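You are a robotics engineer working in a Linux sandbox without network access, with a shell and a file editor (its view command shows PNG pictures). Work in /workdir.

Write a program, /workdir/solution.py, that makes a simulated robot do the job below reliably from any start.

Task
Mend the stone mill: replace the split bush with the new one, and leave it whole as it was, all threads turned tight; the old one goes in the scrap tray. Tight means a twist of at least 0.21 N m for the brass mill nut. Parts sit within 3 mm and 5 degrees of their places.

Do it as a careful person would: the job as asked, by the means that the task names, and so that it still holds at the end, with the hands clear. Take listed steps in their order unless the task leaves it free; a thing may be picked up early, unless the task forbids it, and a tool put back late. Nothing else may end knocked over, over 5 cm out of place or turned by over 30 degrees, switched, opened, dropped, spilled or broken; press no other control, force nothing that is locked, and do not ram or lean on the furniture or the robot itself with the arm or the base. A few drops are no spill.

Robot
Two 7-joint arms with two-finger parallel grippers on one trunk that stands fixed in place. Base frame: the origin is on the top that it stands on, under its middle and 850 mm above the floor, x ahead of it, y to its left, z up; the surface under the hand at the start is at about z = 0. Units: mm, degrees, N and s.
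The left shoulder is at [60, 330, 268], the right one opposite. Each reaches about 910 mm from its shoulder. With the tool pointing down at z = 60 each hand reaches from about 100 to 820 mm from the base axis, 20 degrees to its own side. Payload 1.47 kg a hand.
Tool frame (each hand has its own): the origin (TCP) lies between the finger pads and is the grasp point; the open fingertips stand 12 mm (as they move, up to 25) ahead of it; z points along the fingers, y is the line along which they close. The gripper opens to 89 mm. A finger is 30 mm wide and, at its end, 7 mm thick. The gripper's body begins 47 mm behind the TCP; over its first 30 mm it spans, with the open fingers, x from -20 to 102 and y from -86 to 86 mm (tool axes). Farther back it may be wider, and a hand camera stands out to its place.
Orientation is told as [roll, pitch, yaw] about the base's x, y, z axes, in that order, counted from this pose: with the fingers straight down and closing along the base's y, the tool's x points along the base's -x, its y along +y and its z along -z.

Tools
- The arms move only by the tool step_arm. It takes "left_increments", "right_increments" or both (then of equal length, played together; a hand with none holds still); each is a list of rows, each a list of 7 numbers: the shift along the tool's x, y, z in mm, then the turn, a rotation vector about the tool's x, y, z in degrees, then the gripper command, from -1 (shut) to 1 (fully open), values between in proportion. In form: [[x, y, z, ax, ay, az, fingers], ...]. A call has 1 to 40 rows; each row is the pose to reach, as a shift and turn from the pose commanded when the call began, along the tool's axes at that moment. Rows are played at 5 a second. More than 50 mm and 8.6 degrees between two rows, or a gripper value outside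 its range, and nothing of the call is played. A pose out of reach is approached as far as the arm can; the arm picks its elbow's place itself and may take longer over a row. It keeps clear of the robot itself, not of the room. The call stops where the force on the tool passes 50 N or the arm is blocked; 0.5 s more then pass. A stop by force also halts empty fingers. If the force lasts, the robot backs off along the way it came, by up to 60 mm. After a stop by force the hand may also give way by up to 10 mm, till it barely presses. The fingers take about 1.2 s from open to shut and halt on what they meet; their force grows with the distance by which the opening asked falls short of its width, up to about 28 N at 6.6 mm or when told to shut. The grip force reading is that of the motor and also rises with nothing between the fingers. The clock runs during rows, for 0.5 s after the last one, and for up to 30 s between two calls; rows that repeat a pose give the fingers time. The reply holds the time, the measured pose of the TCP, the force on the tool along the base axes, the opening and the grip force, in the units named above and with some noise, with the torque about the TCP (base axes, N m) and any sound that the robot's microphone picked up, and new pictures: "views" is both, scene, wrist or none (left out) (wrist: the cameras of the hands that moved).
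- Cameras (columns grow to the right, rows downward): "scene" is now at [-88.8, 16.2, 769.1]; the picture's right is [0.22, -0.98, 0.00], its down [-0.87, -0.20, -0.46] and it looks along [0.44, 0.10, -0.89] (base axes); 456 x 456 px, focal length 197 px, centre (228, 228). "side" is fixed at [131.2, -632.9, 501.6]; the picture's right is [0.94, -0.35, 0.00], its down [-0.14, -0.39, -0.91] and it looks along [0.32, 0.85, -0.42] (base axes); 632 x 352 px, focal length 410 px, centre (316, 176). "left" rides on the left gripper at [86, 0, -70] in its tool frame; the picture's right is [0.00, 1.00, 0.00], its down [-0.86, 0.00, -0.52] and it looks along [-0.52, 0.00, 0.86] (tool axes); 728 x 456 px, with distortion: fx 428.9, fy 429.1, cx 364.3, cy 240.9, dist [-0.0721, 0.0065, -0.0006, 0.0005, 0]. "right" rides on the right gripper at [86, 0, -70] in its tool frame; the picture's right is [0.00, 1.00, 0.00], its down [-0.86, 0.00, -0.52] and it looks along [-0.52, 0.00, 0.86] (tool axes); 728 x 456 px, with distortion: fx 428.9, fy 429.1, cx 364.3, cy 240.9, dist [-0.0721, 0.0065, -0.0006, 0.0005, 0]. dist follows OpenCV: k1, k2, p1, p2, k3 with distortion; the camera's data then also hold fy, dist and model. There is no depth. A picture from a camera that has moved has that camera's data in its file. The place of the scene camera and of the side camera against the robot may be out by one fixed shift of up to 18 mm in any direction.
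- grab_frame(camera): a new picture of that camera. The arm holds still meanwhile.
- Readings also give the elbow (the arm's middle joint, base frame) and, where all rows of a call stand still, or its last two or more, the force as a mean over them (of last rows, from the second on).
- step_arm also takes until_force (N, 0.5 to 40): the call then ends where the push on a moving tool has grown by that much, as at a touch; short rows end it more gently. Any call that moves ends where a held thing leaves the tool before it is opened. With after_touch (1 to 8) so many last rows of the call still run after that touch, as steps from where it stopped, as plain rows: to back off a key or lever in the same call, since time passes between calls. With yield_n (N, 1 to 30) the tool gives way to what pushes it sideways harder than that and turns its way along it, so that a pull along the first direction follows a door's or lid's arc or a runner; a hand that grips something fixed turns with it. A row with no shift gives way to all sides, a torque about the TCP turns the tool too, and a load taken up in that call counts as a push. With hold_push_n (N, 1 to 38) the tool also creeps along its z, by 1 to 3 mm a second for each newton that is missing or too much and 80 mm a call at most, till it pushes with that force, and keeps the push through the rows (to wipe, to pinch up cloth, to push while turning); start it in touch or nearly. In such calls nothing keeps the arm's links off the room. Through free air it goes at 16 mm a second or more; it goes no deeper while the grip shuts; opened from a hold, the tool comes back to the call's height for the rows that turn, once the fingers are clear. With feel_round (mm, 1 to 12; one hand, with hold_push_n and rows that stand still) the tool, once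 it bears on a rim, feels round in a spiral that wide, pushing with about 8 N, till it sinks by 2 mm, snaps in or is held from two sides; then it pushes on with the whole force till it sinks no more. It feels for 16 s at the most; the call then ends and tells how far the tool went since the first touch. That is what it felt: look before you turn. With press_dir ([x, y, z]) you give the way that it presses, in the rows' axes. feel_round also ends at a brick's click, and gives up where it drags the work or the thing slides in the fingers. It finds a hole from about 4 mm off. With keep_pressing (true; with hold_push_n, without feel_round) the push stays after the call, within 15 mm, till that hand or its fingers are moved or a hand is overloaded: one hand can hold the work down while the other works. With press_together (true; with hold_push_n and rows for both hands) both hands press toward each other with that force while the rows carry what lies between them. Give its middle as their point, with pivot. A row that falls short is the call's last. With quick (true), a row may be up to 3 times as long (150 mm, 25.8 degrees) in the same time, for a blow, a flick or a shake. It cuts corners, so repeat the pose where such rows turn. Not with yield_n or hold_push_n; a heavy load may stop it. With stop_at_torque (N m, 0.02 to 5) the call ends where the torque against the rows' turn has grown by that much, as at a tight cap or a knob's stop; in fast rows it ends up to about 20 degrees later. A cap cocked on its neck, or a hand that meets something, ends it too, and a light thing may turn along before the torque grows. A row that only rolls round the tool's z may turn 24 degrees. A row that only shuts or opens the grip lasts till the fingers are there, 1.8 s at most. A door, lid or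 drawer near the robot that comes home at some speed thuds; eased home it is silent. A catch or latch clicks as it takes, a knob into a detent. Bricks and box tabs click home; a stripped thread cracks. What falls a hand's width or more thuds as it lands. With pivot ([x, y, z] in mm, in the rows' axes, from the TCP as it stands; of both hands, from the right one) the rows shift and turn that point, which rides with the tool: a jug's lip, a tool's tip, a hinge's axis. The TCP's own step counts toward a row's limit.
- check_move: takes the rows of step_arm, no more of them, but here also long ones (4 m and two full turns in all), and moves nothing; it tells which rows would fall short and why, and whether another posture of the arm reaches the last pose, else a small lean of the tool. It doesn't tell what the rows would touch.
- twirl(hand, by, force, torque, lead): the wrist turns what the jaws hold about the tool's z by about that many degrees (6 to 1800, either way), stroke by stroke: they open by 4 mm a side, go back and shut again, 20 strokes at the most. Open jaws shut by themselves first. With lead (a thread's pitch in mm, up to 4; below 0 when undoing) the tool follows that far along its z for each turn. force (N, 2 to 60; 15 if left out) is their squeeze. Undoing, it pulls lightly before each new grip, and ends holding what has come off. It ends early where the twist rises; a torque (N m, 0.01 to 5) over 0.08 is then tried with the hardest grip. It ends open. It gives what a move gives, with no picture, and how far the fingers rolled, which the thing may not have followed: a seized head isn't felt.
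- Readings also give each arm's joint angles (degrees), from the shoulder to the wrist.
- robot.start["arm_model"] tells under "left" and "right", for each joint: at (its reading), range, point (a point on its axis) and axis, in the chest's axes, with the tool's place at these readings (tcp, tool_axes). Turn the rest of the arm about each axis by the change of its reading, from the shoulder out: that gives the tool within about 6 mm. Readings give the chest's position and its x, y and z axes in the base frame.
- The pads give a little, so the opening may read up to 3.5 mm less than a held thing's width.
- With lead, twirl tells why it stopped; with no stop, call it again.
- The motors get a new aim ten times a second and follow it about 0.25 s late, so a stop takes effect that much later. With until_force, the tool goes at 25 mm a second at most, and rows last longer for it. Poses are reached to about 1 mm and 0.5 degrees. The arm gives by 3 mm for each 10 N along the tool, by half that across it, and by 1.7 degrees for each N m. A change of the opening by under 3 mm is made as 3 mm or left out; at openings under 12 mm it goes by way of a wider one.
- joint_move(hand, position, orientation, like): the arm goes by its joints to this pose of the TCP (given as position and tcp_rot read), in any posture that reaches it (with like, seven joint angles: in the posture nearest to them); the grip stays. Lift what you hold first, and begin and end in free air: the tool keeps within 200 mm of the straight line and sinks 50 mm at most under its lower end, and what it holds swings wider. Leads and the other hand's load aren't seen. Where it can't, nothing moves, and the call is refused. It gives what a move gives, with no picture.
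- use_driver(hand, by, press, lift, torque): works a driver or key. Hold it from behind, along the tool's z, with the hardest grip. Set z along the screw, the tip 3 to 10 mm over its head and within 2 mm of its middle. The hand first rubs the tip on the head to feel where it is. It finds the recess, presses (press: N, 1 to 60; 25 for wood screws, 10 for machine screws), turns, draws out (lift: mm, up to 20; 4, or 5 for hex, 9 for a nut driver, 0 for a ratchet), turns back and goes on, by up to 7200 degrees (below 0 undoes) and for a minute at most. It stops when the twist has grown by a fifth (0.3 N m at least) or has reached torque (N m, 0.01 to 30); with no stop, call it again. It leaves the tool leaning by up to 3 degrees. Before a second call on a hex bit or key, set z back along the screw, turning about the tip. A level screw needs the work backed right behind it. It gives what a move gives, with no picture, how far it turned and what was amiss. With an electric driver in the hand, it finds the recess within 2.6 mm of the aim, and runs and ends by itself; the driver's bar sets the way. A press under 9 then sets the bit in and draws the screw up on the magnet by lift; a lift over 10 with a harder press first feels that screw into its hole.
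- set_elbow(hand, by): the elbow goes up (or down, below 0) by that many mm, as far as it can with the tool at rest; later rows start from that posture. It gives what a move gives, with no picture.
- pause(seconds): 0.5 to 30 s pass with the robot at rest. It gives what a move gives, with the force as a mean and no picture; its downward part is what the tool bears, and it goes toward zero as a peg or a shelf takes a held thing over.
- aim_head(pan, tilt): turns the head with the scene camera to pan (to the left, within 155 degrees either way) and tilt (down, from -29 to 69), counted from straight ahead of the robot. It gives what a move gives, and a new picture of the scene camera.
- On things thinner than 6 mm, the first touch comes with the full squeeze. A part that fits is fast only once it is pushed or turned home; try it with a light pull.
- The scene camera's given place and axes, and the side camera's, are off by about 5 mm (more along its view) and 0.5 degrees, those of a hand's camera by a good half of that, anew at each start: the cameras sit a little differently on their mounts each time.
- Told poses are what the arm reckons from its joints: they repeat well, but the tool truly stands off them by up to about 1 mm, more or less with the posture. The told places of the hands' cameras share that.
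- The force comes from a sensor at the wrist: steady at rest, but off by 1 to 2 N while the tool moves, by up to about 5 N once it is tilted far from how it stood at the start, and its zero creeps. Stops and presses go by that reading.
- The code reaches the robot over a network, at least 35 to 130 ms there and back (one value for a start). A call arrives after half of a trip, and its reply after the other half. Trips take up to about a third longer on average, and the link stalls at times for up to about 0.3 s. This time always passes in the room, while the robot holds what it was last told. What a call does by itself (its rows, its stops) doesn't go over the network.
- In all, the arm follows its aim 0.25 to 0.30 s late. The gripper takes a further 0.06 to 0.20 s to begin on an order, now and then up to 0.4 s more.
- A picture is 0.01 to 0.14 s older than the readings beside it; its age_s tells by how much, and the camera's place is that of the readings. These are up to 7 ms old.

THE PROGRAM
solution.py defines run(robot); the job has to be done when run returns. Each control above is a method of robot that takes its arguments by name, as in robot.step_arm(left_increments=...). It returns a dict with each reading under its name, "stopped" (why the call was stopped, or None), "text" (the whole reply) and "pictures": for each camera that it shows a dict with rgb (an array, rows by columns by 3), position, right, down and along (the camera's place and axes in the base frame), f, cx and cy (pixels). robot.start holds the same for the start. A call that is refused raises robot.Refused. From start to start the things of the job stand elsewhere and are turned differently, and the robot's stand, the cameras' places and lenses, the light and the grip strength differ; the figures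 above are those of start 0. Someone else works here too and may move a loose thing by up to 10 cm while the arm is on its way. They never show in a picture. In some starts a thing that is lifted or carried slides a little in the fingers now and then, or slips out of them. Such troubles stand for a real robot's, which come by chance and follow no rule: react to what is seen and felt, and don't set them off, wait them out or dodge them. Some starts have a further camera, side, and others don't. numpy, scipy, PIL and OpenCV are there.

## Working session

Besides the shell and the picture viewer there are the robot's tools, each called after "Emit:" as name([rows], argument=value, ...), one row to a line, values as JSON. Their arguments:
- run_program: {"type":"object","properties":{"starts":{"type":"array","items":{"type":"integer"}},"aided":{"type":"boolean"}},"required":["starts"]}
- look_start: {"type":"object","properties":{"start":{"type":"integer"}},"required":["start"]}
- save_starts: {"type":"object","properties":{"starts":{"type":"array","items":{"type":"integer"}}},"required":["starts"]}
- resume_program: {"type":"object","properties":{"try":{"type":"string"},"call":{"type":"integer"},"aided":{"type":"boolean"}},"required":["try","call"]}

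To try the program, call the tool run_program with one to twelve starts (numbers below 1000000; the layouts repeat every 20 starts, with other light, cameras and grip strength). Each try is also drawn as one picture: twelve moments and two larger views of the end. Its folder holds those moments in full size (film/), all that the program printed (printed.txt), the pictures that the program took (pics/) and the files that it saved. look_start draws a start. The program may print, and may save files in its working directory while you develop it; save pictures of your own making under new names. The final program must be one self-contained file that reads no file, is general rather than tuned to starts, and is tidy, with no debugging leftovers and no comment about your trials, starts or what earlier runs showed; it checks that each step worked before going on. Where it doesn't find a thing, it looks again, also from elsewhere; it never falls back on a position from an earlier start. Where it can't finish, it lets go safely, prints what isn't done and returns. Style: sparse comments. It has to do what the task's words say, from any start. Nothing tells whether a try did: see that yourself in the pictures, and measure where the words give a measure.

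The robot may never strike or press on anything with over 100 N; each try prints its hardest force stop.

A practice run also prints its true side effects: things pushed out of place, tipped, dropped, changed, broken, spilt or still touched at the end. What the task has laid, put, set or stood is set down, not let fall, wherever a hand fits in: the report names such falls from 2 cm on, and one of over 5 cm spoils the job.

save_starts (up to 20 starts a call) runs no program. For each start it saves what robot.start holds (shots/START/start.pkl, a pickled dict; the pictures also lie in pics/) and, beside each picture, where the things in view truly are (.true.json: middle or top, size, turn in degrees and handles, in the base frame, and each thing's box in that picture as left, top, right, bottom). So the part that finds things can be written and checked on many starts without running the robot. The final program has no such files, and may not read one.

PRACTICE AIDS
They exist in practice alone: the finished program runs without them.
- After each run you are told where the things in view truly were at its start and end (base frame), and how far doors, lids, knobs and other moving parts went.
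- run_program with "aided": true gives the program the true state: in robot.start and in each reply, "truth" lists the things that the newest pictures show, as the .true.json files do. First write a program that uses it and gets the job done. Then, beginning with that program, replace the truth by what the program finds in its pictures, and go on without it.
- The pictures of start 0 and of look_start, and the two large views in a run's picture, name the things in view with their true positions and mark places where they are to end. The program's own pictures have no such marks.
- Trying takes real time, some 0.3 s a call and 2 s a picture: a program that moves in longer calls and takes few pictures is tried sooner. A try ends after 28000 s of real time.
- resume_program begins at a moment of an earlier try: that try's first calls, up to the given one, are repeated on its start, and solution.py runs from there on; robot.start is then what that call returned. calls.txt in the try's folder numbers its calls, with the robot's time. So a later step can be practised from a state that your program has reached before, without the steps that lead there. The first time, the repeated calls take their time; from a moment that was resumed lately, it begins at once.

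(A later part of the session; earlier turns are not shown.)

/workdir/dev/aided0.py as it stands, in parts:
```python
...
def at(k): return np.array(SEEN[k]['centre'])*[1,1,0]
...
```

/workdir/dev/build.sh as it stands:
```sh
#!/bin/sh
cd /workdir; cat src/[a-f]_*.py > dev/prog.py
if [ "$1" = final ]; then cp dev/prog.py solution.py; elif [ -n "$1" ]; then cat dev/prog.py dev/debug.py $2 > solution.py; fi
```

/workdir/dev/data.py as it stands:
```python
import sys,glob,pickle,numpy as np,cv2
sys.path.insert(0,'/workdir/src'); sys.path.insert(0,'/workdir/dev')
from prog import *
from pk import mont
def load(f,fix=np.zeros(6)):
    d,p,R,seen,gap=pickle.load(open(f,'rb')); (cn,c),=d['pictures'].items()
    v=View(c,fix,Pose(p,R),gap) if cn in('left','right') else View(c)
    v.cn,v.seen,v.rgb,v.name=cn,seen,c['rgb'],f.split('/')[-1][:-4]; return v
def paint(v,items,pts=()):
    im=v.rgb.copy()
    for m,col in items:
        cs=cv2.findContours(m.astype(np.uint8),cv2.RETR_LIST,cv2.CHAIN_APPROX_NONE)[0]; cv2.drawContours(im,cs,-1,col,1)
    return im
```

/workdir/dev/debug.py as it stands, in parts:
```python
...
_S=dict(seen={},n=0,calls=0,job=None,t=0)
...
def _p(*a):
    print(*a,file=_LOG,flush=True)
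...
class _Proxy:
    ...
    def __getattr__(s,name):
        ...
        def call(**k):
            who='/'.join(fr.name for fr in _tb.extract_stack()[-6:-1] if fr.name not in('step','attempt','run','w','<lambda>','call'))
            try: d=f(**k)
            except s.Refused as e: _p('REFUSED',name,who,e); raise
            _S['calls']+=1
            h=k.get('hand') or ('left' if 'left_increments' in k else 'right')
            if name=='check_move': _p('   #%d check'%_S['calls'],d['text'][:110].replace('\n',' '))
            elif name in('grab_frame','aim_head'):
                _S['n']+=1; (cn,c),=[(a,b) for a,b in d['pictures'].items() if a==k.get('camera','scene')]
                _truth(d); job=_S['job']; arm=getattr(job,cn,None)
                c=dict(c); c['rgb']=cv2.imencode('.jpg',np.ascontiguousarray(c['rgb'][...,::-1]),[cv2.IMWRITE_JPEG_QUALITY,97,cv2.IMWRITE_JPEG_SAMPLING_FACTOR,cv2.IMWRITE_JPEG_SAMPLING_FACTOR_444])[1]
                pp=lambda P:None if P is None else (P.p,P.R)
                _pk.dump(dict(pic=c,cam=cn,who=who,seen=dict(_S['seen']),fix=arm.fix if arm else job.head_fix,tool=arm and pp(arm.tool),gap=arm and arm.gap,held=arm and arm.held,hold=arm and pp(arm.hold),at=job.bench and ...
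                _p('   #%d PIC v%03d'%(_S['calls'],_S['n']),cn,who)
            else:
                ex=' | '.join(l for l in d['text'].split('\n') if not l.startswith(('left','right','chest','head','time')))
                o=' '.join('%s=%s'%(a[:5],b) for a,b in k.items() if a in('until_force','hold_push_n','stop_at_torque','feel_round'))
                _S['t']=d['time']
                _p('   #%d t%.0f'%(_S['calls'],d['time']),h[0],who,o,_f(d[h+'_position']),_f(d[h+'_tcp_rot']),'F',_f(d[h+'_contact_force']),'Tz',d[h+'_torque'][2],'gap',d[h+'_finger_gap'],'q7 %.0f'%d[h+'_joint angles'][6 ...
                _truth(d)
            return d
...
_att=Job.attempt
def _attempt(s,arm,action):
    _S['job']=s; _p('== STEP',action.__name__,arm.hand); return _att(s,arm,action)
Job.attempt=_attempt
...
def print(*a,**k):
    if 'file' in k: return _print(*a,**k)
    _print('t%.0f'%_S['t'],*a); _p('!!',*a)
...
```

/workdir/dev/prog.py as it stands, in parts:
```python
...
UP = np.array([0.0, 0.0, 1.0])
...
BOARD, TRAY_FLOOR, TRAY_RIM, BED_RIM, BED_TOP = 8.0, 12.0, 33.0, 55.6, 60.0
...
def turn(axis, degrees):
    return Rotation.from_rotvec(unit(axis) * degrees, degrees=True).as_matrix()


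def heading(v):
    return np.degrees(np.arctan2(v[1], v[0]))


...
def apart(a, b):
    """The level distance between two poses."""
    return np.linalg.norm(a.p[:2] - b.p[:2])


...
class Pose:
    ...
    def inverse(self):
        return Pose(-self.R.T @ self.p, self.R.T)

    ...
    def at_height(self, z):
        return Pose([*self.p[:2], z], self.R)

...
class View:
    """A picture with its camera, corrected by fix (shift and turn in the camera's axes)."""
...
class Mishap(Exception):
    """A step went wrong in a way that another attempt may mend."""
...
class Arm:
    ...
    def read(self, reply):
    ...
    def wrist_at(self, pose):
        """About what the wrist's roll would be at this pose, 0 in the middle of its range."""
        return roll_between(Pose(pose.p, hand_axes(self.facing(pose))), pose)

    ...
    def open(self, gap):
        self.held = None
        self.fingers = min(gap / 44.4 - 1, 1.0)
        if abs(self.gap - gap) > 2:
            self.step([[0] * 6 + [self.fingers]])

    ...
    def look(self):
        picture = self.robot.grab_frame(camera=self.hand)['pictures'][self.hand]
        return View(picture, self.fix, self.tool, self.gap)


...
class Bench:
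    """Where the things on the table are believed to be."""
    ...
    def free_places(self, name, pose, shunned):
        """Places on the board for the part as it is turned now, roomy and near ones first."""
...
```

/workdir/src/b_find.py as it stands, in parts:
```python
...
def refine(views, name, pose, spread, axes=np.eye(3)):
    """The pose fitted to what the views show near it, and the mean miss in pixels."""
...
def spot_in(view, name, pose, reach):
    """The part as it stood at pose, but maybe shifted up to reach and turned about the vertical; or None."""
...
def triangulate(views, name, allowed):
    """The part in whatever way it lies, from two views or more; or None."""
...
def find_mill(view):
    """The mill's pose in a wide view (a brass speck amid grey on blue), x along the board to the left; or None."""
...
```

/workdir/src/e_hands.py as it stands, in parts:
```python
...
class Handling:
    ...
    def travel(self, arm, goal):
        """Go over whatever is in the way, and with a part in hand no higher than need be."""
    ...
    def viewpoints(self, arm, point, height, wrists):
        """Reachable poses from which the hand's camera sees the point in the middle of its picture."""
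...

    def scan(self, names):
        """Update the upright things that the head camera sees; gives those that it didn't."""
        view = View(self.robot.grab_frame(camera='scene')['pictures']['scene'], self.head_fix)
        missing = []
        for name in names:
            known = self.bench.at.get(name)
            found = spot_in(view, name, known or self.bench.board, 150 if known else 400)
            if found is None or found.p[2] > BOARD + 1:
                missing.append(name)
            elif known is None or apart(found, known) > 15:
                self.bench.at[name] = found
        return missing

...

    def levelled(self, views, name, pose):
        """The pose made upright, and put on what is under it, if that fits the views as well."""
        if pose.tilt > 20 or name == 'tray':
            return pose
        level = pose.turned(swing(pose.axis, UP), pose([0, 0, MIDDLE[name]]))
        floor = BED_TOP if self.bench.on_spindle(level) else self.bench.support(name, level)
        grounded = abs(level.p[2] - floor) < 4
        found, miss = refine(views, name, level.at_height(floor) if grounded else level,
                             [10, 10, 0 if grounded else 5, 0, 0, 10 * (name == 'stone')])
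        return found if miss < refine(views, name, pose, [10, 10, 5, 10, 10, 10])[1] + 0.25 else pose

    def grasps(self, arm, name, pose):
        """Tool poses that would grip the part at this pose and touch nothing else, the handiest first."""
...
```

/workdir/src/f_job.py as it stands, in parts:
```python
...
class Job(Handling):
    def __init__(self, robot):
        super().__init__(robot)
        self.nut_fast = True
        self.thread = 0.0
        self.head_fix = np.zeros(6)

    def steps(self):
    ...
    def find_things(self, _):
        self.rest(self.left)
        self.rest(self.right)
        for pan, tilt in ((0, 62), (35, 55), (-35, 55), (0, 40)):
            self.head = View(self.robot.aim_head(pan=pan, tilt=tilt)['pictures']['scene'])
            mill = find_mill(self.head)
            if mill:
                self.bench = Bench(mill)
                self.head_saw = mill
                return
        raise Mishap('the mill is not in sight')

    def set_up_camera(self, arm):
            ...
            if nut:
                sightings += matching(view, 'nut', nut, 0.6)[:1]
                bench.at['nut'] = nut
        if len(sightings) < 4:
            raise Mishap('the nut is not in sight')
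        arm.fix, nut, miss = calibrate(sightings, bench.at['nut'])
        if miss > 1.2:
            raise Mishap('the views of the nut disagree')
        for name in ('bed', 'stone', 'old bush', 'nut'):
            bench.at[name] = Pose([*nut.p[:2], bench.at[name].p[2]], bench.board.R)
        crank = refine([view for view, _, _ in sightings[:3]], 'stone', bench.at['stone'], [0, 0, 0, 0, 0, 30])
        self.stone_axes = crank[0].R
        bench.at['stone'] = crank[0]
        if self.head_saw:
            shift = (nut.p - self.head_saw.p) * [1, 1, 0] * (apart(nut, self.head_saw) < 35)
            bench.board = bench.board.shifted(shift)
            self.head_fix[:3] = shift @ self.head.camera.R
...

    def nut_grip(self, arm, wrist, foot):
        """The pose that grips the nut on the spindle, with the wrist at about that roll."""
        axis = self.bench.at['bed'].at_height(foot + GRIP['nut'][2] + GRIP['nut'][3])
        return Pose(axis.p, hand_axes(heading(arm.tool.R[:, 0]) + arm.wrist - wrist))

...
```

```bash
cd /workdir; python3 - <<'EOF'
s=open('src/e_hands.py').read()
a=s.index("    def scan(self"); b=s.index("    def levelled(self")
s=s[:a]+'''    def make_out(self, views, name):
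        """Note the part's pose if the views show it anywhere on or about the board."""
        bench = self.bench
        rival = bench.at.get({'nut': 'new bush', 'new bush': 'nut'}.get(name))

        def allowed(point):
            along, across, _ = bench.board.inverse()(point)
            return (-10 < point[2] < 160 and across > -150 and abs(along) < 480
                    and (rival is None or np.linalg.norm(point - rival([0, 0, 18])) > 20))

        if name == 'tray':
            found = next(filter(None, (spot_in(view, name, bench.board, 480) for view in views)), None)
        else:
            found = triangulate(views, name, allowed)
        if found:
            bench.at[name] = self.levelled(views, name, found)
            self.mislaid.discard(name)
        return bool(found)

    def search(self, arm, name):
        """Look for the part where it was last, then all over the board and before it."""
        bench = self.bench
        arm.open(85)
        side = 220 if arm is self.left else -220
        places = [bench.board([along, across, 0]) for across in (0, 170) for along in (side, 0, -side)]
        if name in bench.at:
            last = bench.at[name].at_height(30).p
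            places = [last] + sorted(places, key=lambda p: np.linalg.norm(p - last))
        for place in places:
            views = []
            for pose in self.viewpoints(arm, place, 210, (0, 100, -100)):
                self.travel(arm, pose)
                views.append(arm.look())
                if self.make_out(views, name):
                    return
        raise Mishap(f'the {name} is nowhere to be seen')

'''+s[b:]
open('src/e_hands.py','w').write(s)
s=open('src/f_job.py').read()
s=s.replace("        self.head_fix = np.zeros(6)\n","")
s=s.replace('''            self.head = View(self.robot.aim_head(pan=pan, tilt=tilt)['pictures']['scene'])
            mill = find_mill(self.head)
            if mill:
                self.bench = Bench(mill)
                self.head_saw = mill
                return
''','''            mill = find_mill(View(self.robot.aim_head(pan=pan, tilt=tilt)['pictures']['scene']))
            if mill:
                self.bench = Bench(mill)
                return
''')
a=s.index("        for name in ('bed', 'stone', 'old bush', 'nut'):"); b=s.index("    def nut_grip")
s=s[:a]+'''        if apart(nut, bench.board) < 35:
            bench.board = Pose(nut.at_height(BOARD).p, bench.board.R)
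        for name in ('bed', 'stone', 'old bush', 'nut'):
            bench.at[name] = Pose([*nut.p[:2], bench.at[name].p[2]], bench.board.R)
        views = [view for view, _, _ in sightings]
        bench.at['stone'] = refine(views[:4], 'stone', bench.at['stone'], [0, 0, 0, 0, 0, 30])[0]
        self.stone_axes = bench.at['stone'].R
        nearby = 'new bush' if arm is self.left else 'tray'
        if not self.make_out(views, nearby):
            self.search(arm, nearby)

'''+s[b:]
open('src/f_job.py','w').write(s)
s=open('dev/debug.py').read()
s=s.replace("job.head_fix","np.zeros(6)")
s=s.replace("""    _S['job']=s; _p('== STEP',action.__name__,arm.hand); return _att(s,arm,action)""","""    _S['job']=s; _p('== STEP',action.__name__,arm.hand,_S['calls'])
    _save(s); return _att(s,arm,action)
def _plain(o):
    if isinstance(o,Pose): return ('POSE',o.p,o.R)
    if isinstance(o,dict): return {k:_plain(v) for k,v in o.items()}
    if isinstance(o,(Arm,Bench)): return ('OBJ',{k:_plain(v) for k,v in vars(o).items() if k!='robot'})
    return o
def _save(s): _pk.dump({k:_plain(v) for k,v in vars(s).items() if k!='robot'},open('state%03d.pkl'%_S['calls'],'wb'))""")
open('dev/debug.py','w').write(s)
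EOF
dev/build.sh dbg; cat > dev/t4.py <<'EOF'
from data import *
import time
FX=pickle.load(open('dev/fixes.pkl','rb'))
class Rb: start=pickle.load(open('shots/0/start.pkl','rb'))
for i,(run,ks) in enumerate([('005_start0',range(2,7)),('005_start0',range(7,12)),('005_start19',range(2,7)),('005_start19',range(7,12))]):
    vs=[load(glob.glob('runs/%s/%02d_*.pkl'%(run,k))[0],FX[i]) for k in ks]; S=vs[0].seen
    j=Job(Rb); j.bench=b=Bench(Pose([*S['brass mill nut']['centre'][:2],8],turn(UP,S['scrap tray']['yaw']+180)))
    for n,k in (('new bush','new bush'),('tray','scrap tray')):
        t=time.time(); r=j.make_out(vs,n); print(run,n,r and ((b.at[n].p-S[k]['centre']).round(1),b.at[n].tilt,heading(b.at[n].R[:,0])),round(time.time()-t,1))
    t=time.time(); print('  stone',heading(refine(vs[:4],'stone',b.at['stone'],[0,0,0,0,0,30])[0].R[:,0]),S['top millstone']['yaw']+180,time.time()-t)
    if i==3:
        for n in ('nut','stone','old bush','new bush'):
            arm=j.left if n=='new bush' else j.right
            t=time.time(); g=next(j.grasps(arm,n,b.at[n]),None); print(n,g and (g.p.round(1),heading(g.R[:,0]),g.tilt,arm.wrist_at(g)),time.time()-t)
        for n in ('nut','stone'):
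            t=time.time(); p=b.free_places(n,b.at[n],[]); print(n,b.board.inverse()(p[0].p),len(p),time.time()-t)
EOF
python3 dev/t4.py
```

```text
005_start0 new bush (array([  0.7,   1.6, -28. ]), np.float64(0.0), np.float64(0.8919972368480757)) 6.3
005_start0 tray (array([  2.8,   0.4, -13. ]), np.float64(0.0), np.float64(179.69169902484433)) 0.2
  stone 89.72171455161903 90.0 0.5206162929534912
005_start0 new bush False 0.3
005_start0 tray (array([ -1.5,  -2.6, -13. ]), np.float64(8.537736462515939e-07), np.float64(179.4987904256396)) 0.2
  stone 88.63816232542956 90.0 0.6338489055633545
005_start19 new bush (array([ -0.2,  -1.1, -28. ]), np.float64(0.0), np.float64(2.610901361531463)) 4.5
005_start19 tray (array([  3. ,  -2.9, -13. ]), np.float64(0.0), np.float64(-1.1830912499231985)) 0.2
  stone 88.84442443894079 89.0 0.5135786533355713
005_start19 new bush False 1.1
005_start19 tray (array([ -0.6,  -2.7, -13. ]), np.float64(8.537736462515939e-07), np.float64(178.87530710200184)) 0.2
  stone 89.86835927736699 89.0 0.6159029006958008
nut (array([241.,  44., 144.]), np.float64(58.99999999999998), np.float64(180.0), np.float64(5.175003848061089)) 0.06620121002197266
stone (array([241.,  44., 120.]), np.float64(89.00000000000001), np.float64(180.0), np.float64(-24.824996151938937)) 0.02000713348388672
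old bush (array([241.,  44., 108.]), np.float64(58.99999999999998), np.float64(180.0), np.float64(5.175003848061089)) 0.06456851959228516Traceback (most recent call last):
  File "/workdir/dev/t4.py", line 14, in <module>
    t=time.time(); g=next(j.grasps(arm,n,b.at[n]),None); print(n,g and (g.p.round(1),heading(g.R[:,0]),g.tilt,arm.wrist_at(g)),time.time()-t)
                                         ~~~~^^^
KeyError: 'new bush'
```

Emit:
run_program(starts=[0,19,1,2], aided=true)

```text
start 0: the program ran to its end; ended at 564 s after 341 calls; force stops 0; side effects: none; picture: runs/006_start0/film.png
truly, at the start (base frame, mm): stone mill bed middle [335.0, 96.0, 68.0], turned -90.0 degrees; new bush middle [255.0, 383.0, 36.0], turned -90.0 degrees; top millstone middle [335.0, 132.0, 93.0], turned -90.0 degrees; brass mill nut middle [335.0, 113.0, 126.0], turned -90.0 degrees; mill scrap top [334.0, -130.0, 12.0], turned -90.0 degrees; stone mill leaflet middle [583.0, 8.0, 133.0], turned -90.0 degrees; cookie can lid middle [270.0, 700.0, 102.0], turned 90.0 degrees; can seamer chuck middle [470.0, 820.0, 190.0], turned to -0.0 degrees (shut 0.0, open 360.0); cashew cookie middle [270.0, 700.0, 43.0], turned 90.0 degrees; scrap tray middle [334.0, -130.0, 21.0], turned -90.0 degrees; can seamer lifting lever middle [478.0, 720.0, 124.0], turned to 0.0 degrees (shut 0.0, open 50.0); full cookie can middle [270.0, 700.0, 50.0], turned 90.0 degrees; empty cookie can middle [270.0, 590.0, 50.0], turned 90.0 degrees; mill board middle [335.0, 113.0, 4.0], turned -90.0 degrees; can seamer middle [505.0, 820.0, 150.0], turned -90.0 degrees; impulse bag sealer press arm middle [550.0, -364.0, 132.0], turned to -24.0 degrees (shut -24.0, open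 0.0)
truly, at the end (base frame, mm): stone mill bed middle [336.0, 95.0, 68.0], turned -90.0 degrees; new bush middle [336.0, 111.0, 88.0], turned -163.0 degrees; top millstone middle [337.0, 130.0, 93.0], turned -90.0 degrees; brass mill nut middle [336.0, 112.0, 126.0], turned 10.0 degrees; split bush middle [337.0, -129.0, 40.0], turned -97.0 degrees; mill scrap top [334.0, -130.0, 12.0], turned -90.0 degrees; cookie can lid middle [270.0, 700.0, 102.0], turned 90.0 degrees; can seamer chuck middle [470.0, 820.0, 190.0], turned to -0.0 degrees (shut 0.0, open 360.0); can seamer lifting lever middle [478.0, 720.0, 124.0], turned to 0.0 degrees (shut 0.0, open 50.0); can seamer middle [505.0, 820.0, 150.0], turned -90.0 degrees; empty cookie can middle [270.0, 590.0, 50.0], turned 90.0 degrees; cashew cookie middle [270.0, 700.0, 43.0], turned 90.0 degrees; full cookie can middle [270.0, 700.0, 50.0], turned 90.0 degrees; label printer roll cover middle [583.0, 520.0, 104.0], turned to -0.0 degrees (shut 0.0, open 100.0); impulse bag sealer press arm middle [550.0, -364.0, 132.0], turned to -24.0 degrees (shut -24.0, open 0.0); wafer rolls bag middle [319.0, -439.0, 13.0]
truly, parts that move: can seamer chuck turns from 0 (shut) to 360 (open) degrees: -0 at the start, -0 to -0 on the way, -0 at the end; can seamer lifting lever turns from 0 (shut) to 50 (open) degrees: 0 at the start, 0 to 0 on the way, 0 at the end; impulse bag sealer press arm turns from -24 (shut) to 0 (open) degrees: -24 at the start, -24 to -24 on the way, -24 at the end; label printer print button slides from 0 (shut) to 2 (open) mm: -0 at the start, -0 to -0 on the way, -0 at the end; label printer roll cover turns from 0 (shut) to 100 (open) degrees: -0 at the start, -0 to -0 on the way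, -0 at the end; impulse bag sealer film dial turns from 0 (shut) to 90 (open) degrees: 0 at the start, 0 to 0 on the way, 0 at the end; market dial scale pan slides from 0 (shut) to 16 (open) mm: 0 at the start, 0 to 0 on the way, 0 at the end
t564 The mill is mended.
t564 real 1410 calls 341 pics 38

start 19: the program ran to its end; ended at 625 s after 352 calls; force stops 0; side effects: none; picture: runs/006_start19/film.png
truly, at the start (base frame, mm): stone mill bed middle [240.0, 27.0, 68.0], turned -91.0 degrees; new bush middle [167.0, 316.0, 36.0], turned -91.0 degrees; top millstone middle [241.0, 63.0, 93.0], turned -91.0 degrees; brass mill nut middle [241.0, 44.0, 126.0], turned -91.0 degrees; mill scrap top [235.0, -199.0, 12.0], turned -91.0 degrees; market dial scale pan middle [631.0, 351.0, 203.0], slid to 0.0 (shut 0.0, open 16.0); stone mill leaflet middle [585.0, 25.0, 133.0], turned -88.0 degrees; market dial scale middle [628.0, 351.0, 85.0], turned -85.0 degrees; label printer print button middle [510.0, 495.0, 78.0], slid to -0.0 (shut 0.0, open 2.0); scrap tray middle [235.0, -199.0, 21.0], turned -91.0 degrees; mill board middle [241.0, 44.0, 4.0], turned -91.0 degrees; label printer roll cover middle [583.0, 520.0, 104.0], turned to -0.0 degrees (shut 0.0, open 100.0); impulse bag sealer press arm middle [550.0, -364.0, 132.0], turned to -24.0 degrees (shut -24.0, open 0.0); cookie can lid middle [265.0, 485.0, 2.0], turned 90.0 degrees; label printer middle [533.0, 520.0, 51.0], turned -90.0 degrees
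truly, at the end (base frame, mm): stone mill bed middle [239.0, 27.0, 68.0], turned -91.0 degrees; new bush middle [239.0, 45.0, 88.0], turned -140.0 degrees; top millstone middle [239.0, 63.0, 93.0], turned -91.0 degrees; brass mill nut middle [240.0, 44.0, 126.0], turned -7.0 degrees; split bush middle [238.0, -195.0, 40.0], turned -114.0 degrees; mill scrap top [235.0, -199.0, 12.0], turned -91.0 degrees; cookie can lid middle [270.0, 700.0, 102.0], turned 90.0 degrees; can seamer chuck middle [470.0, 820.0, 190.0], turned to -0.0 degrees (shut 0.0, open 360.0); can seamer lifting lever middle [478.0, 720.0, 124.0], turned to 0.0 degrees (shut 0.0, open 50.0); can seamer middle [505.0, 820.0, 150.0], turned -90.0 degrees; empty cookie can middle [270.0, 590.0, 50.0], turned 90.0 degrees; cashew cookie middle [270.0, 700.0, 43.0], turned 90.0 degrees; full cookie can middle [270.0, 700.0, 50.0], turned 90.0 degrees; impulse bag sealer film dial middle [499.0, -545.0, 56.0], turned to 0.0 degrees (shut 0.0, open 90.0); label printer roll cover middle [583.0, 520.0, 104.0], turned to -0.0 degrees (shut 0.0, open 100.0); impulse bag sealer press arm middle [550.0, -364.0, 132.0], turned to -24.0 degrees (shut -24.0, open 0.0)
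truly, parts that move: market dial scale pan slides from 0 (shut) to 16 (open) mm: 0 at the start, 0 to 0 on the way, 0 at the end; label printer print button slides from 0 (shut) to 2 (open) mm: -0 at the start, -0 to -0 on the way, -0 at the end; label printer roll cover turns from 0 (shut) to 100 (open) degrees: -0 at the start, -0 to -0 on the way, -0 at the end; impulse bag sealer press arm turns from -24 (shut) to 0 (open) degrees: -24 at the start, -24 to -24 on the way, -24 at the end; can seamer chuck turns from 0 (shut) to 360 (open) degrees: -0 at the start, -0 to -0 on the way, -0 at the end; can seamer lifting lever turns from 0 (shut) to 50 (open) degrees: 0 at the start, 0 to 0 on the way, 0 at the end; impulse bag sealer film dial turns from 0 (shut) to 90 (open) degrees: 0 at the start, 0 to 0 on the way, 0 at the end
t625 The mill is mended.
t625 real 1599 calls 352 pics 38

start 1: the program ran to its end; ended at 582 s after 351 calls; force stops 0; side effects: none; picture: runs/006_start1/film.png
truly, at the start (base frame, mm): stone mill bed middle [250.0, 70.0, 68.0], turned -93.0 degrees; new bush middle [187.0, 361.0, 36.0], turned -93.0 degrees; top millstone middle [252.0, 105.0, 93.0], turned -93.0 degrees; brass mill nut middle [251.0, 87.0, 126.0], turned -93.0 degrees; mill scrap top [237.0, -156.0, 12.0], turned -93.0 degrees; market dial scale pan middle [519.0, 343.0, 203.0], slid to 0.0 (shut 0.0, open 16.0); stone mill leaflet middle [526.0, 11.0, 133.0], turned -93.0 degrees; label printer roll cover middle [533.0, 520.0, 104.0], turned to -0.0 degrees (shut 0.0, open 100.0); label printer print button middle [460.0, 495.0, 78.0], slid to -0.0 (shut 0.0, open 2.0); market dial scale middle [516.0, 343.0, 85.0], turned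 -93.0 degrees; scrap tray middle [237.0, -156.0, 21.0], turned -93.0 degrees; can seamer lifting lever middle [428.0, 720.0, 124.0], turned to 0.0 degrees (shut 0.0, open 50.0); label printer plug middle [681.0, 480.0, 130.0], turned -90.0 degrees; label printer middle [482.0, 520.0, 51.0], turned -90.0 degrees; mill board middle [251.0, 87.0, 4.0], turned -93.0 degrees; impulse bag sealer press arm middle [500.0, -364.0, 132.0], turned to -24.0 degrees (shut -24.0, open 0.0)
truly, at the end (base frame, mm): stone mill bed middle [251.0, 69.0, 68.0], turned -94.0 degrees; new bush middle [252.0, 85.0, 88.0], turned -124.0 degrees; top millstone middle [253.0, 103.0, 93.0], turned -93.0 degrees; brass mill nut middle [252.0, 86.0, 126.0], turned -148.0 degrees; split bush middle [239.0, -155.0, 40.0], turned -85.0 degrees; mill scrap top [237.0, -156.0, 12.0], turned -93.0 degrees; can seamer lifting lever middle [428.0, 720.0, 124.0], turned to 0.0 degrees (shut 0.0, open 50.0); cookie can lid middle [220.0, 700.0, 102.0], turned 90.0 degrees; can seamer middle [455.0, 820.0, 150.0], turned -90.0 degrees; market dial scale pan middle [519.0, 343.0, 203.0], slid to 0.0 (shut 0.0, open 16.0); label printer roll cover middle [533.0, 520.0, 104.0], turned to -0.0 degrees (shut 0.0, open 100.0); impulse bag sealer film dial middle [449.0, -545.0, 56.0], turned to 0.0 degrees (shut 0.0, open 90.0); empty cookie can middle [220.0, 590.0, 50.0], turned 90.0 degrees; cashew cookie middle [220.0, 700.0, 43.0], turned 90.0 degrees; impulse bag sealer press arm middle [500.0, -364.0, 132.0], turned to -24.0 degrees (shut -24.0, open 0.0); full cookie can middle [220.0, 700.0, 50.0], turned 90.0 degrees
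truly, parts that move: market dial scale pan slides from 0 (shut) to 16 (open) mm: 0 at the start, 0 to 0 on the way, 0 at the end; label printer roll cover turns from 0 (shut) to 100 (open) degrees: -0 at the start, -0 to -0 on the way, -0 at the end; label printer print button slides from 0 (shut) to 2 (open) mm: -0 at the start, -0 to -0 on the way, -0 at the end; can seamer lifting lever turns from 0 (shut) to 50 (open) degrees: 0 at the start, 0 to 0 on the way, 0 at the end; impulse bag sealer press arm turns from -24 (shut) to 0 (open) degrees: -24 at the start, -24 to -24 on the way, -24 at the end; impulse bag sealer film dial turns from 0 (shut) to 90 (open) degrees: 0 at the start, 0 to 0 on the way, 0 at the end
t582 The mill is mended.
t582 real 1463 calls 351 pics 38

start 2: the program ran to its end; ended at 578 s after 340 calls; force stops 0; side effects: none; picture: runs/006_start2/film.png
truly, at the start (base frame, mm): stone mill bed middle [265.0, 15.0, 68.0], turned -90.0 degrees; new bush middle [185.0, 302.0, 36.0], turned -90.0 degrees; top millstone middle [265.0, 51.0, 93.0], turned -90.0 degrees; brass mill nut middle [265.0, 32.0, 126.0], turned -90.0 degrees; mill scrap top [265.0, -211.0, 12.0], turned -90.0 degrees; market dial scale pan middle [544.0, 375.0, 203.0], slid to 0.0 (shut 0.0, open 16.0); market dial scale middle [541.0, 374.0, 85.0], turned -89.0 degrees; stone mill leaflet middle [554.0, 57.0, 133.0], turned -93.0 degrees; impulse bag sealer press arm middle [550.0, -314.0, 132.0], turned to -24.0 degrees (shut -24.0, open 0.0); scrap tray middle [265.0, -211.0, 21.0], turned -90.0 degrees; mill board middle [265.0, 32.0, 4.0], turned -90.0 degrees; label printer print button middle [510.0, 545.0, 78.0], slid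 to -0.0 (shut 0.0, open 2.0); label printer roll cover middle [583.0, 570.0, 104.0], turned to -0.0 degrees (shut 0.0, open 100.0); cookie can lid middle [265.0, 535.0, 2.0], turned 90.0 degrees
truly, at the end (base frame, mm): stone mill bed middle [266.0, 17.0, 68.0], turned -90.0 degrees; new bush middle [266.0, 34.0, 88.0], turned -83.0 degrees; top millstone middle [266.0, 53.0, 93.0], turned -90.0 degrees; brass mill nut middle [266.0, 34.0, 126.0], turned 31.0 degrees; split bush middle [264.0, -210.0, 40.0], turned -128.0 degrees; mill scrap top [265.0, -210.0, 12.0], turned -90.0 degrees; cookie can lid middle [270.0, 750.0, 102.0], turned 90.0 degrees; can seamer lifting lever middle [478.0, 770.0, 124.0], turned to 0.0 degrees (shut 0.0, open 50.0); market dial scale pan middle [544.0, 375.0, 203.0], slid to 0.0 (shut 0.0, open 16.0); can seamer chuck middle [470.0, 870.0, 190.0], turned to -0.0 degrees (shut 0.0, open 360.0); empty cookie can middle [270.0, 640.0, 50.0], turned 90.0 degrees; label printer roll cover middle [583.0, 570.0, 104.0], turned to -0.0 degrees (shut 0.0, open 100.0); cashew cookie middle [270.0, 750.0, 43.0], turned 90.0 degrees; full cookie can middle [270.0, 750.0, 50.0], turned 90.0 degrees; can seamer middle [505.0, 870.0, 150.0], turned -90.0 degrees; cookie can lid middle [265.0, 535.0, 2.0], turned 90.0 degrees
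truly, parts that move: market dial scale pan slides from 0 (shut) to 16 (open) mm: 0 at the start, 0 to 0 on the way, 0 at the end; impulse bag sealer press arm turns from -24 (shut) to 0 (open) degrees: -24 at the start, -24 to -24 on the way, -24 at the end; label printer print button slides from 0 (shut) to 2 (open) mm: -0 at the start, -0 to -0 on the way, -0 at the end; label printer roll cover turns from 0 (shut) to 100 (open) degrees: -0 at the start, -0 to -0 on the way, -0 at the end; can seamer lifting lever turns from 0 (shut) to 50 (open) degrees: 0 at the start, 0 to 0 on the way, 0 at the end; can seamer chuck turns from 0 (shut) to 360 (open) degrees: -0 at the start, -0 to -0 on the way, -0 at the end
t578 The mill is mended.
t578 real 1416 calls 340 pics 38
```

```bash
cd /workdir
grep -c . runs/006_start19/log.txt; head -5 runs/006_start19/calls.txt; tail -2 runs/006_start19/calls.txt; for s in 0 19 1 2; do echo S$s; grep -E 'heard|slide |seen_hold|feel|!!|calibrate' runs/006_start$s/log.txt | cut -c1-200; done
```

```text
530
1 1.4 s step_arm
2 4.6 s joint_move
3 6.0 s step_arm
4 9.2 s joint_move
5 10.3 s aim_head
351 619.2 s step_arm
352 624.6 s step_arm
S0
  > calibrate [-0.90 0.64 -6.93 -0.32 -0.04 0.09] [334.9 114.1 116.0] h90 t0.0 miss 0.45 n6
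  > calibrate [-0.13 -0.83 -5.42 0.02 0.31 -0.22] [335.6 112.5 116.0] h90 t0.0 miss 0.45 n6
  > seen_hold nut seen [-2.5 -0.0 28.4] h154 t179.8 believed [-0.1 0.0 28.2] h154 t179.8
  > seen_hold nut seen [-3.8 -0.0 29.7] h154 t179.8 believed [-0.1 0.0 28.2] h154 t179.8
  > check_hold slide 1.850356891033444
  > seen_hold stone seen None believed [-0.9 -0.0 60.8] h0 t179.8
  > seen_hold stone seen None believed [-0.9 -0.0 60.8] h0 t179.8
  > check_hold slide 0.0
  > seen_hold old bush seen [1.8 0.0 45.9] h-30 t178.2 believed [0.4 0.0 48.2] h-30 t179.9
  > seen_hold old bush seen [-0.5 0.0 48.7] h-30 t180.0 believed [0.4 0.0 48.2] h-30 t179.9
  > check_hold slide 3.6446288340806086
  > seen_hold new bush seen None believed [-0.3 0.0 47.8] h15 t179.8
  > seen_hold new bush seen [-0.7 0.0 51.8] h15 t166.7 believed [-0.3 0.0 47.8] h15 t179.8
  > check_hold slide 0.0
   #209 t334 l fit_new_bush/slide_on/feel_for_hole hold_=8 feel_=4 [336.1 110.2 106.9] [0.0 -0.3 130.2] F [-0.5 -0.1 1.0] Tz 0.0 gap 20.4 q7 -24 the left tool went since the first touch: [-0.4, -1.8, 
  > seen_hold stone seen None believed [-0.0 0.0 60.6] h-0 t180.0
  > seen_hold stone seen None believed [-0.0 0.0 60.6] h-0 t180.0
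  > check_hold slide 0.0
  > seen_hold nut seen [-1.0 0.0 29.4] h120 t179.6 believed [0.0 0.0 28.2] h120 t179.6
  > seen_hold nut seen [-2.6 0.0 30.9] h120 t179.6 believed [0.0 0.0 28.2] h120 t179.6
  > check_hold slide 2.19244537374087
!! The mill is mended.
!! real 1410 calls 341 pics 38
S19
  > calibrate [4.16 -0.50 -3.93 0.08 0.11 -0.13] [240.8 43.2 116.0] h89 t0.0 miss 0.48 n6
  > calibrate [0.75 2.86 -2.73 0.11 0.17 -0.12] [239.3 44.2 116.0] h89 t0.0 miss 0.49 n6
  > seen_hold nut seen [0.3 0.0 29.2] h165 t180.0 believed [0.0 0.0 28.3] h165 t180.0
  > seen_hold nut seen [-1.7 0.0 30.3] h165 t180.0 believed [0.0 0.0 28.3] h165 t180.0
  > check_hold slide 2.3151865111649186
  > seen_hold stone seen None believed [0.0 0.0 59.7] h-0 t179.8
  > seen_hold stone seen None believed [0.0 0.0 59.7] h-0 t179.8
  > check_hold slide 0.0
  > seen_hold old bush seen [2.4 -0.0 45.9] h-30 t176.2 believed [-0.4 0.0 48.4] h-30 t179.7
  > seen_hold old bush seen [-1.0 0.0 45.3] h-30 t179.3 believed [-0.4 0.0 48.4] h-30 t179.7
  > check_hold slide 3.627362719677303
  > seen_hold new bush seen [25.0 0.0 38.1] h78 t147.2 believed [13.0 0.0 45.6] h76 t159.9
  > seen_hold new bush seen [15.2 -0.0 46.3] h76 t161.9 believed [13.0 0.0 45.6] h76 t159.9
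  > check_hold slide 12.36192279365985
   #219 t350 l fit_new_bush/slide_on/feel_for_hole hold_=8 feel_=4 [242.4 38.6 176.4] [-0.1 -5.3 108.1] F [0.1 2.8 8.4] Tz 0.01 gap 20.3 q7 -28 the left tool went since the first touch: [0.3, -0.5, -3
   #221 t366 l fit_new_bush/slide_on/feel_for_hole hold_=8 feel_=4 [238.8 48.5 107.5] [-0.2 -3.6 108.0] F [-0.3 -0.3 0.5] Tz 0.02 gap 20.3 q7 -27 the left tool went since the first touch: [-2.4, 9.9, 
  > seen_hold stone seen None believed [0.2 0.0 59.9] h-0 t180.0
  > seen_hold stone seen None believed [0.2 0.0 59.9] h-0 t180.0
  > check_hold slide 0.0
  > seen_hold nut seen [-0.4 -0.0 28.1] h120 t180.0 believed [-0.6 -0.0 27.5] h120 t180.0
  > seen_hold nut seen [-0.5 0.0 28.4] h120 t180.0 believed [-0.6 -0.0 27.5] h120 t180.0
  > check_hold slide 0.32289092173709844
   #282 t461 r fit_nut/start_nut/feel_for_hole hold_=6 feel_=4 [242.0 44.5 150.6] [0.0 0.3 12.0] F [-0.3 0.0 0.4] Tz 0.03 gap 28.7 q7 -131 the right tool went since the first touch: [3.3, 0.0, -4.7] |
!! The mill is mended.
!! real 1599 calls 352 pics 38
S1
  > calibrate [1.94 1.89 -0.77 0.17 -0.12 -0.12] [252.2 87.3 116.0] h87 t0.0 miss 0.53 n6
  > calibrate [-1.73 0.28 -3.29 0.09 -0.19 0.06] [251.6 86.4 116.0] h87 t0.0 miss 0.50 n6
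  > seen_hold nut seen [-0.5 -0.0 26.5] h165 t179.9 believed [0.0 0.0 27.5] h165 t179.9
  > seen_hold nut seen [-2.9 0.0 29.2] h165 t179.9 believed [0.0 0.0 27.5] h165 t179.9
  > check_hold slide 3.6398951355579254
  > seen_hold stone seen None believed [0.1 -0.0 59.7] h-0 t179.9
  > seen_hold stone seen None believed [0.1 -0.0 59.7] h-0 t179.9
  > check_hold slide 0.0
  > seen_hold old bush seen [-0.4 0.0 47.1] h-15 t179.6 believed [-0.9 0.0 47.5] h-15 t180.0
  > seen_hold old bush seen [0.3 0.0 48.0] h-15 t179.7 believed [-0.9 0.0 47.5] h-15 t180.0
  > check_hold slide 1.123208856545795
  > seen_hold new bush seen [19.5 -0.0 37.8] h90 t156.4 believed [6.6 0.0 47.6] h90 t170.0
  > seen_hold new bush seen None believed [6.6 0.0 47.6] h90 t170.0
  > check_hold slide 0.0
  > seen_hold stone seen None believed [0.3 0.0 59.8] h0 t179.7
  > seen_hold stone seen None believed [0.3 0.0 59.8] h0 t179.7
  > check_hold slide 0.0
  > seen_hold nut seen [-2.2 0.0 30.4] h120 t179.8 believed [-0.4 0.0 28.2] h120 t179.8
  > seen_hold nut seen [-2.1 -0.0 30.3] h120 t179.8 believed [-0.4 0.0 28.2] h120 t179.8
  > check_hold slide 0.14127335741474611
!! The mill is mended.
!! real 1463 calls 351 pics 38
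S2
  > calibrate [-1.16 1.20 -3.32 -0.12 0.09 -0.04] [264.5 32.2 116.0] h90 t0.0 miss 0.56 n6
  > calibrate [-4.10 -0.24 3.73 -0.23 0.06 0.12] [266.0 33.2 116.0] h90 t0.0 miss 0.67 n6
  > seen_hold nut seen [1.0 0.0 26.2] h171 t180.0 believed [-0.0 0.0 28.3] h171 t180.0
  > seen_hold nut seen [-0.1 0.0 28.6] h171 t180.0 believed [-0.0 0.0 28.3] h171 t180.0
  > check_hold slide 2.6113765642205276
  > seen_hold stone seen None believed [0.4 0.0 60.0] h0 t180.0
  > seen_hold stone seen None believed [0.4 0.0 60.0] h0 t180.0
  > check_hold slide 0.0
  > seen_hold old bush seen [-0.5 0.0 48.0] h-30 t179.2 believed [-0.1 0.0 48.0] h-30 t180.0
  > seen_hold old bush seen [-1.7 0.0 48.4] h-30 t179.4 believed [-0.1 0.0 48.0] h-30 t180.0
  > check_hold slide 1.3129006022461585
  > seen_hold new bush seen None believed [6.4 0.0 47.1] h76 t169.9
  > seen_hold new bush seen [5.7 0.0 45.8] h75 t171.1 believed [6.4 0.0 47.1] h76 t169.9
  > check_hold slide 0.0
   #217 t348 l fit_new_bush/slide_on/feel_for_hole hold_=8 feel_=4 [265.0 31.9 107.6] [0.4 -9.6 164.1] F [-0.1 0.3 0.9] Tz -0.02 gap 20.4 q7 64 the left tool went since the first touch: [-1.6, 0.1, -5
  > seen_hold stone seen None believed [0.5 0.0 59.5] h-0 t179.8
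  > seen_hold stone seen [2.4 0.0 56.8] h-0 t179.7 believed [0.5 0.0 59.5] h-0 t179.8
  > check_hold slide 0.0
  > seen_hold nut seen [0.2 0.0 28.7] h135 t179.8 believed [-0.1 0.0 28.6] h135 t179.8
  > seen_hold nut seen [-0.1 -0.0 29.4] h135 t179.8 believed [-0.1 0.0 28.6] h135 t179.8
  > check_hold slide 0.7858547136515401
   #279 t442 r fit_nut/start_nut/feel_for_hole hold_=6 feel_=4 [264.9 32.8 151.7] [-0.1 -0.6 10.6] F [0.2 -0.6 0.6] Tz 0.01 gap 29.5 q7 -132 the right tool went since the first touch: [-1.9, -1.9, -4.
!! The mill is mended.
!! real 1416 calls 340 pics 38
```

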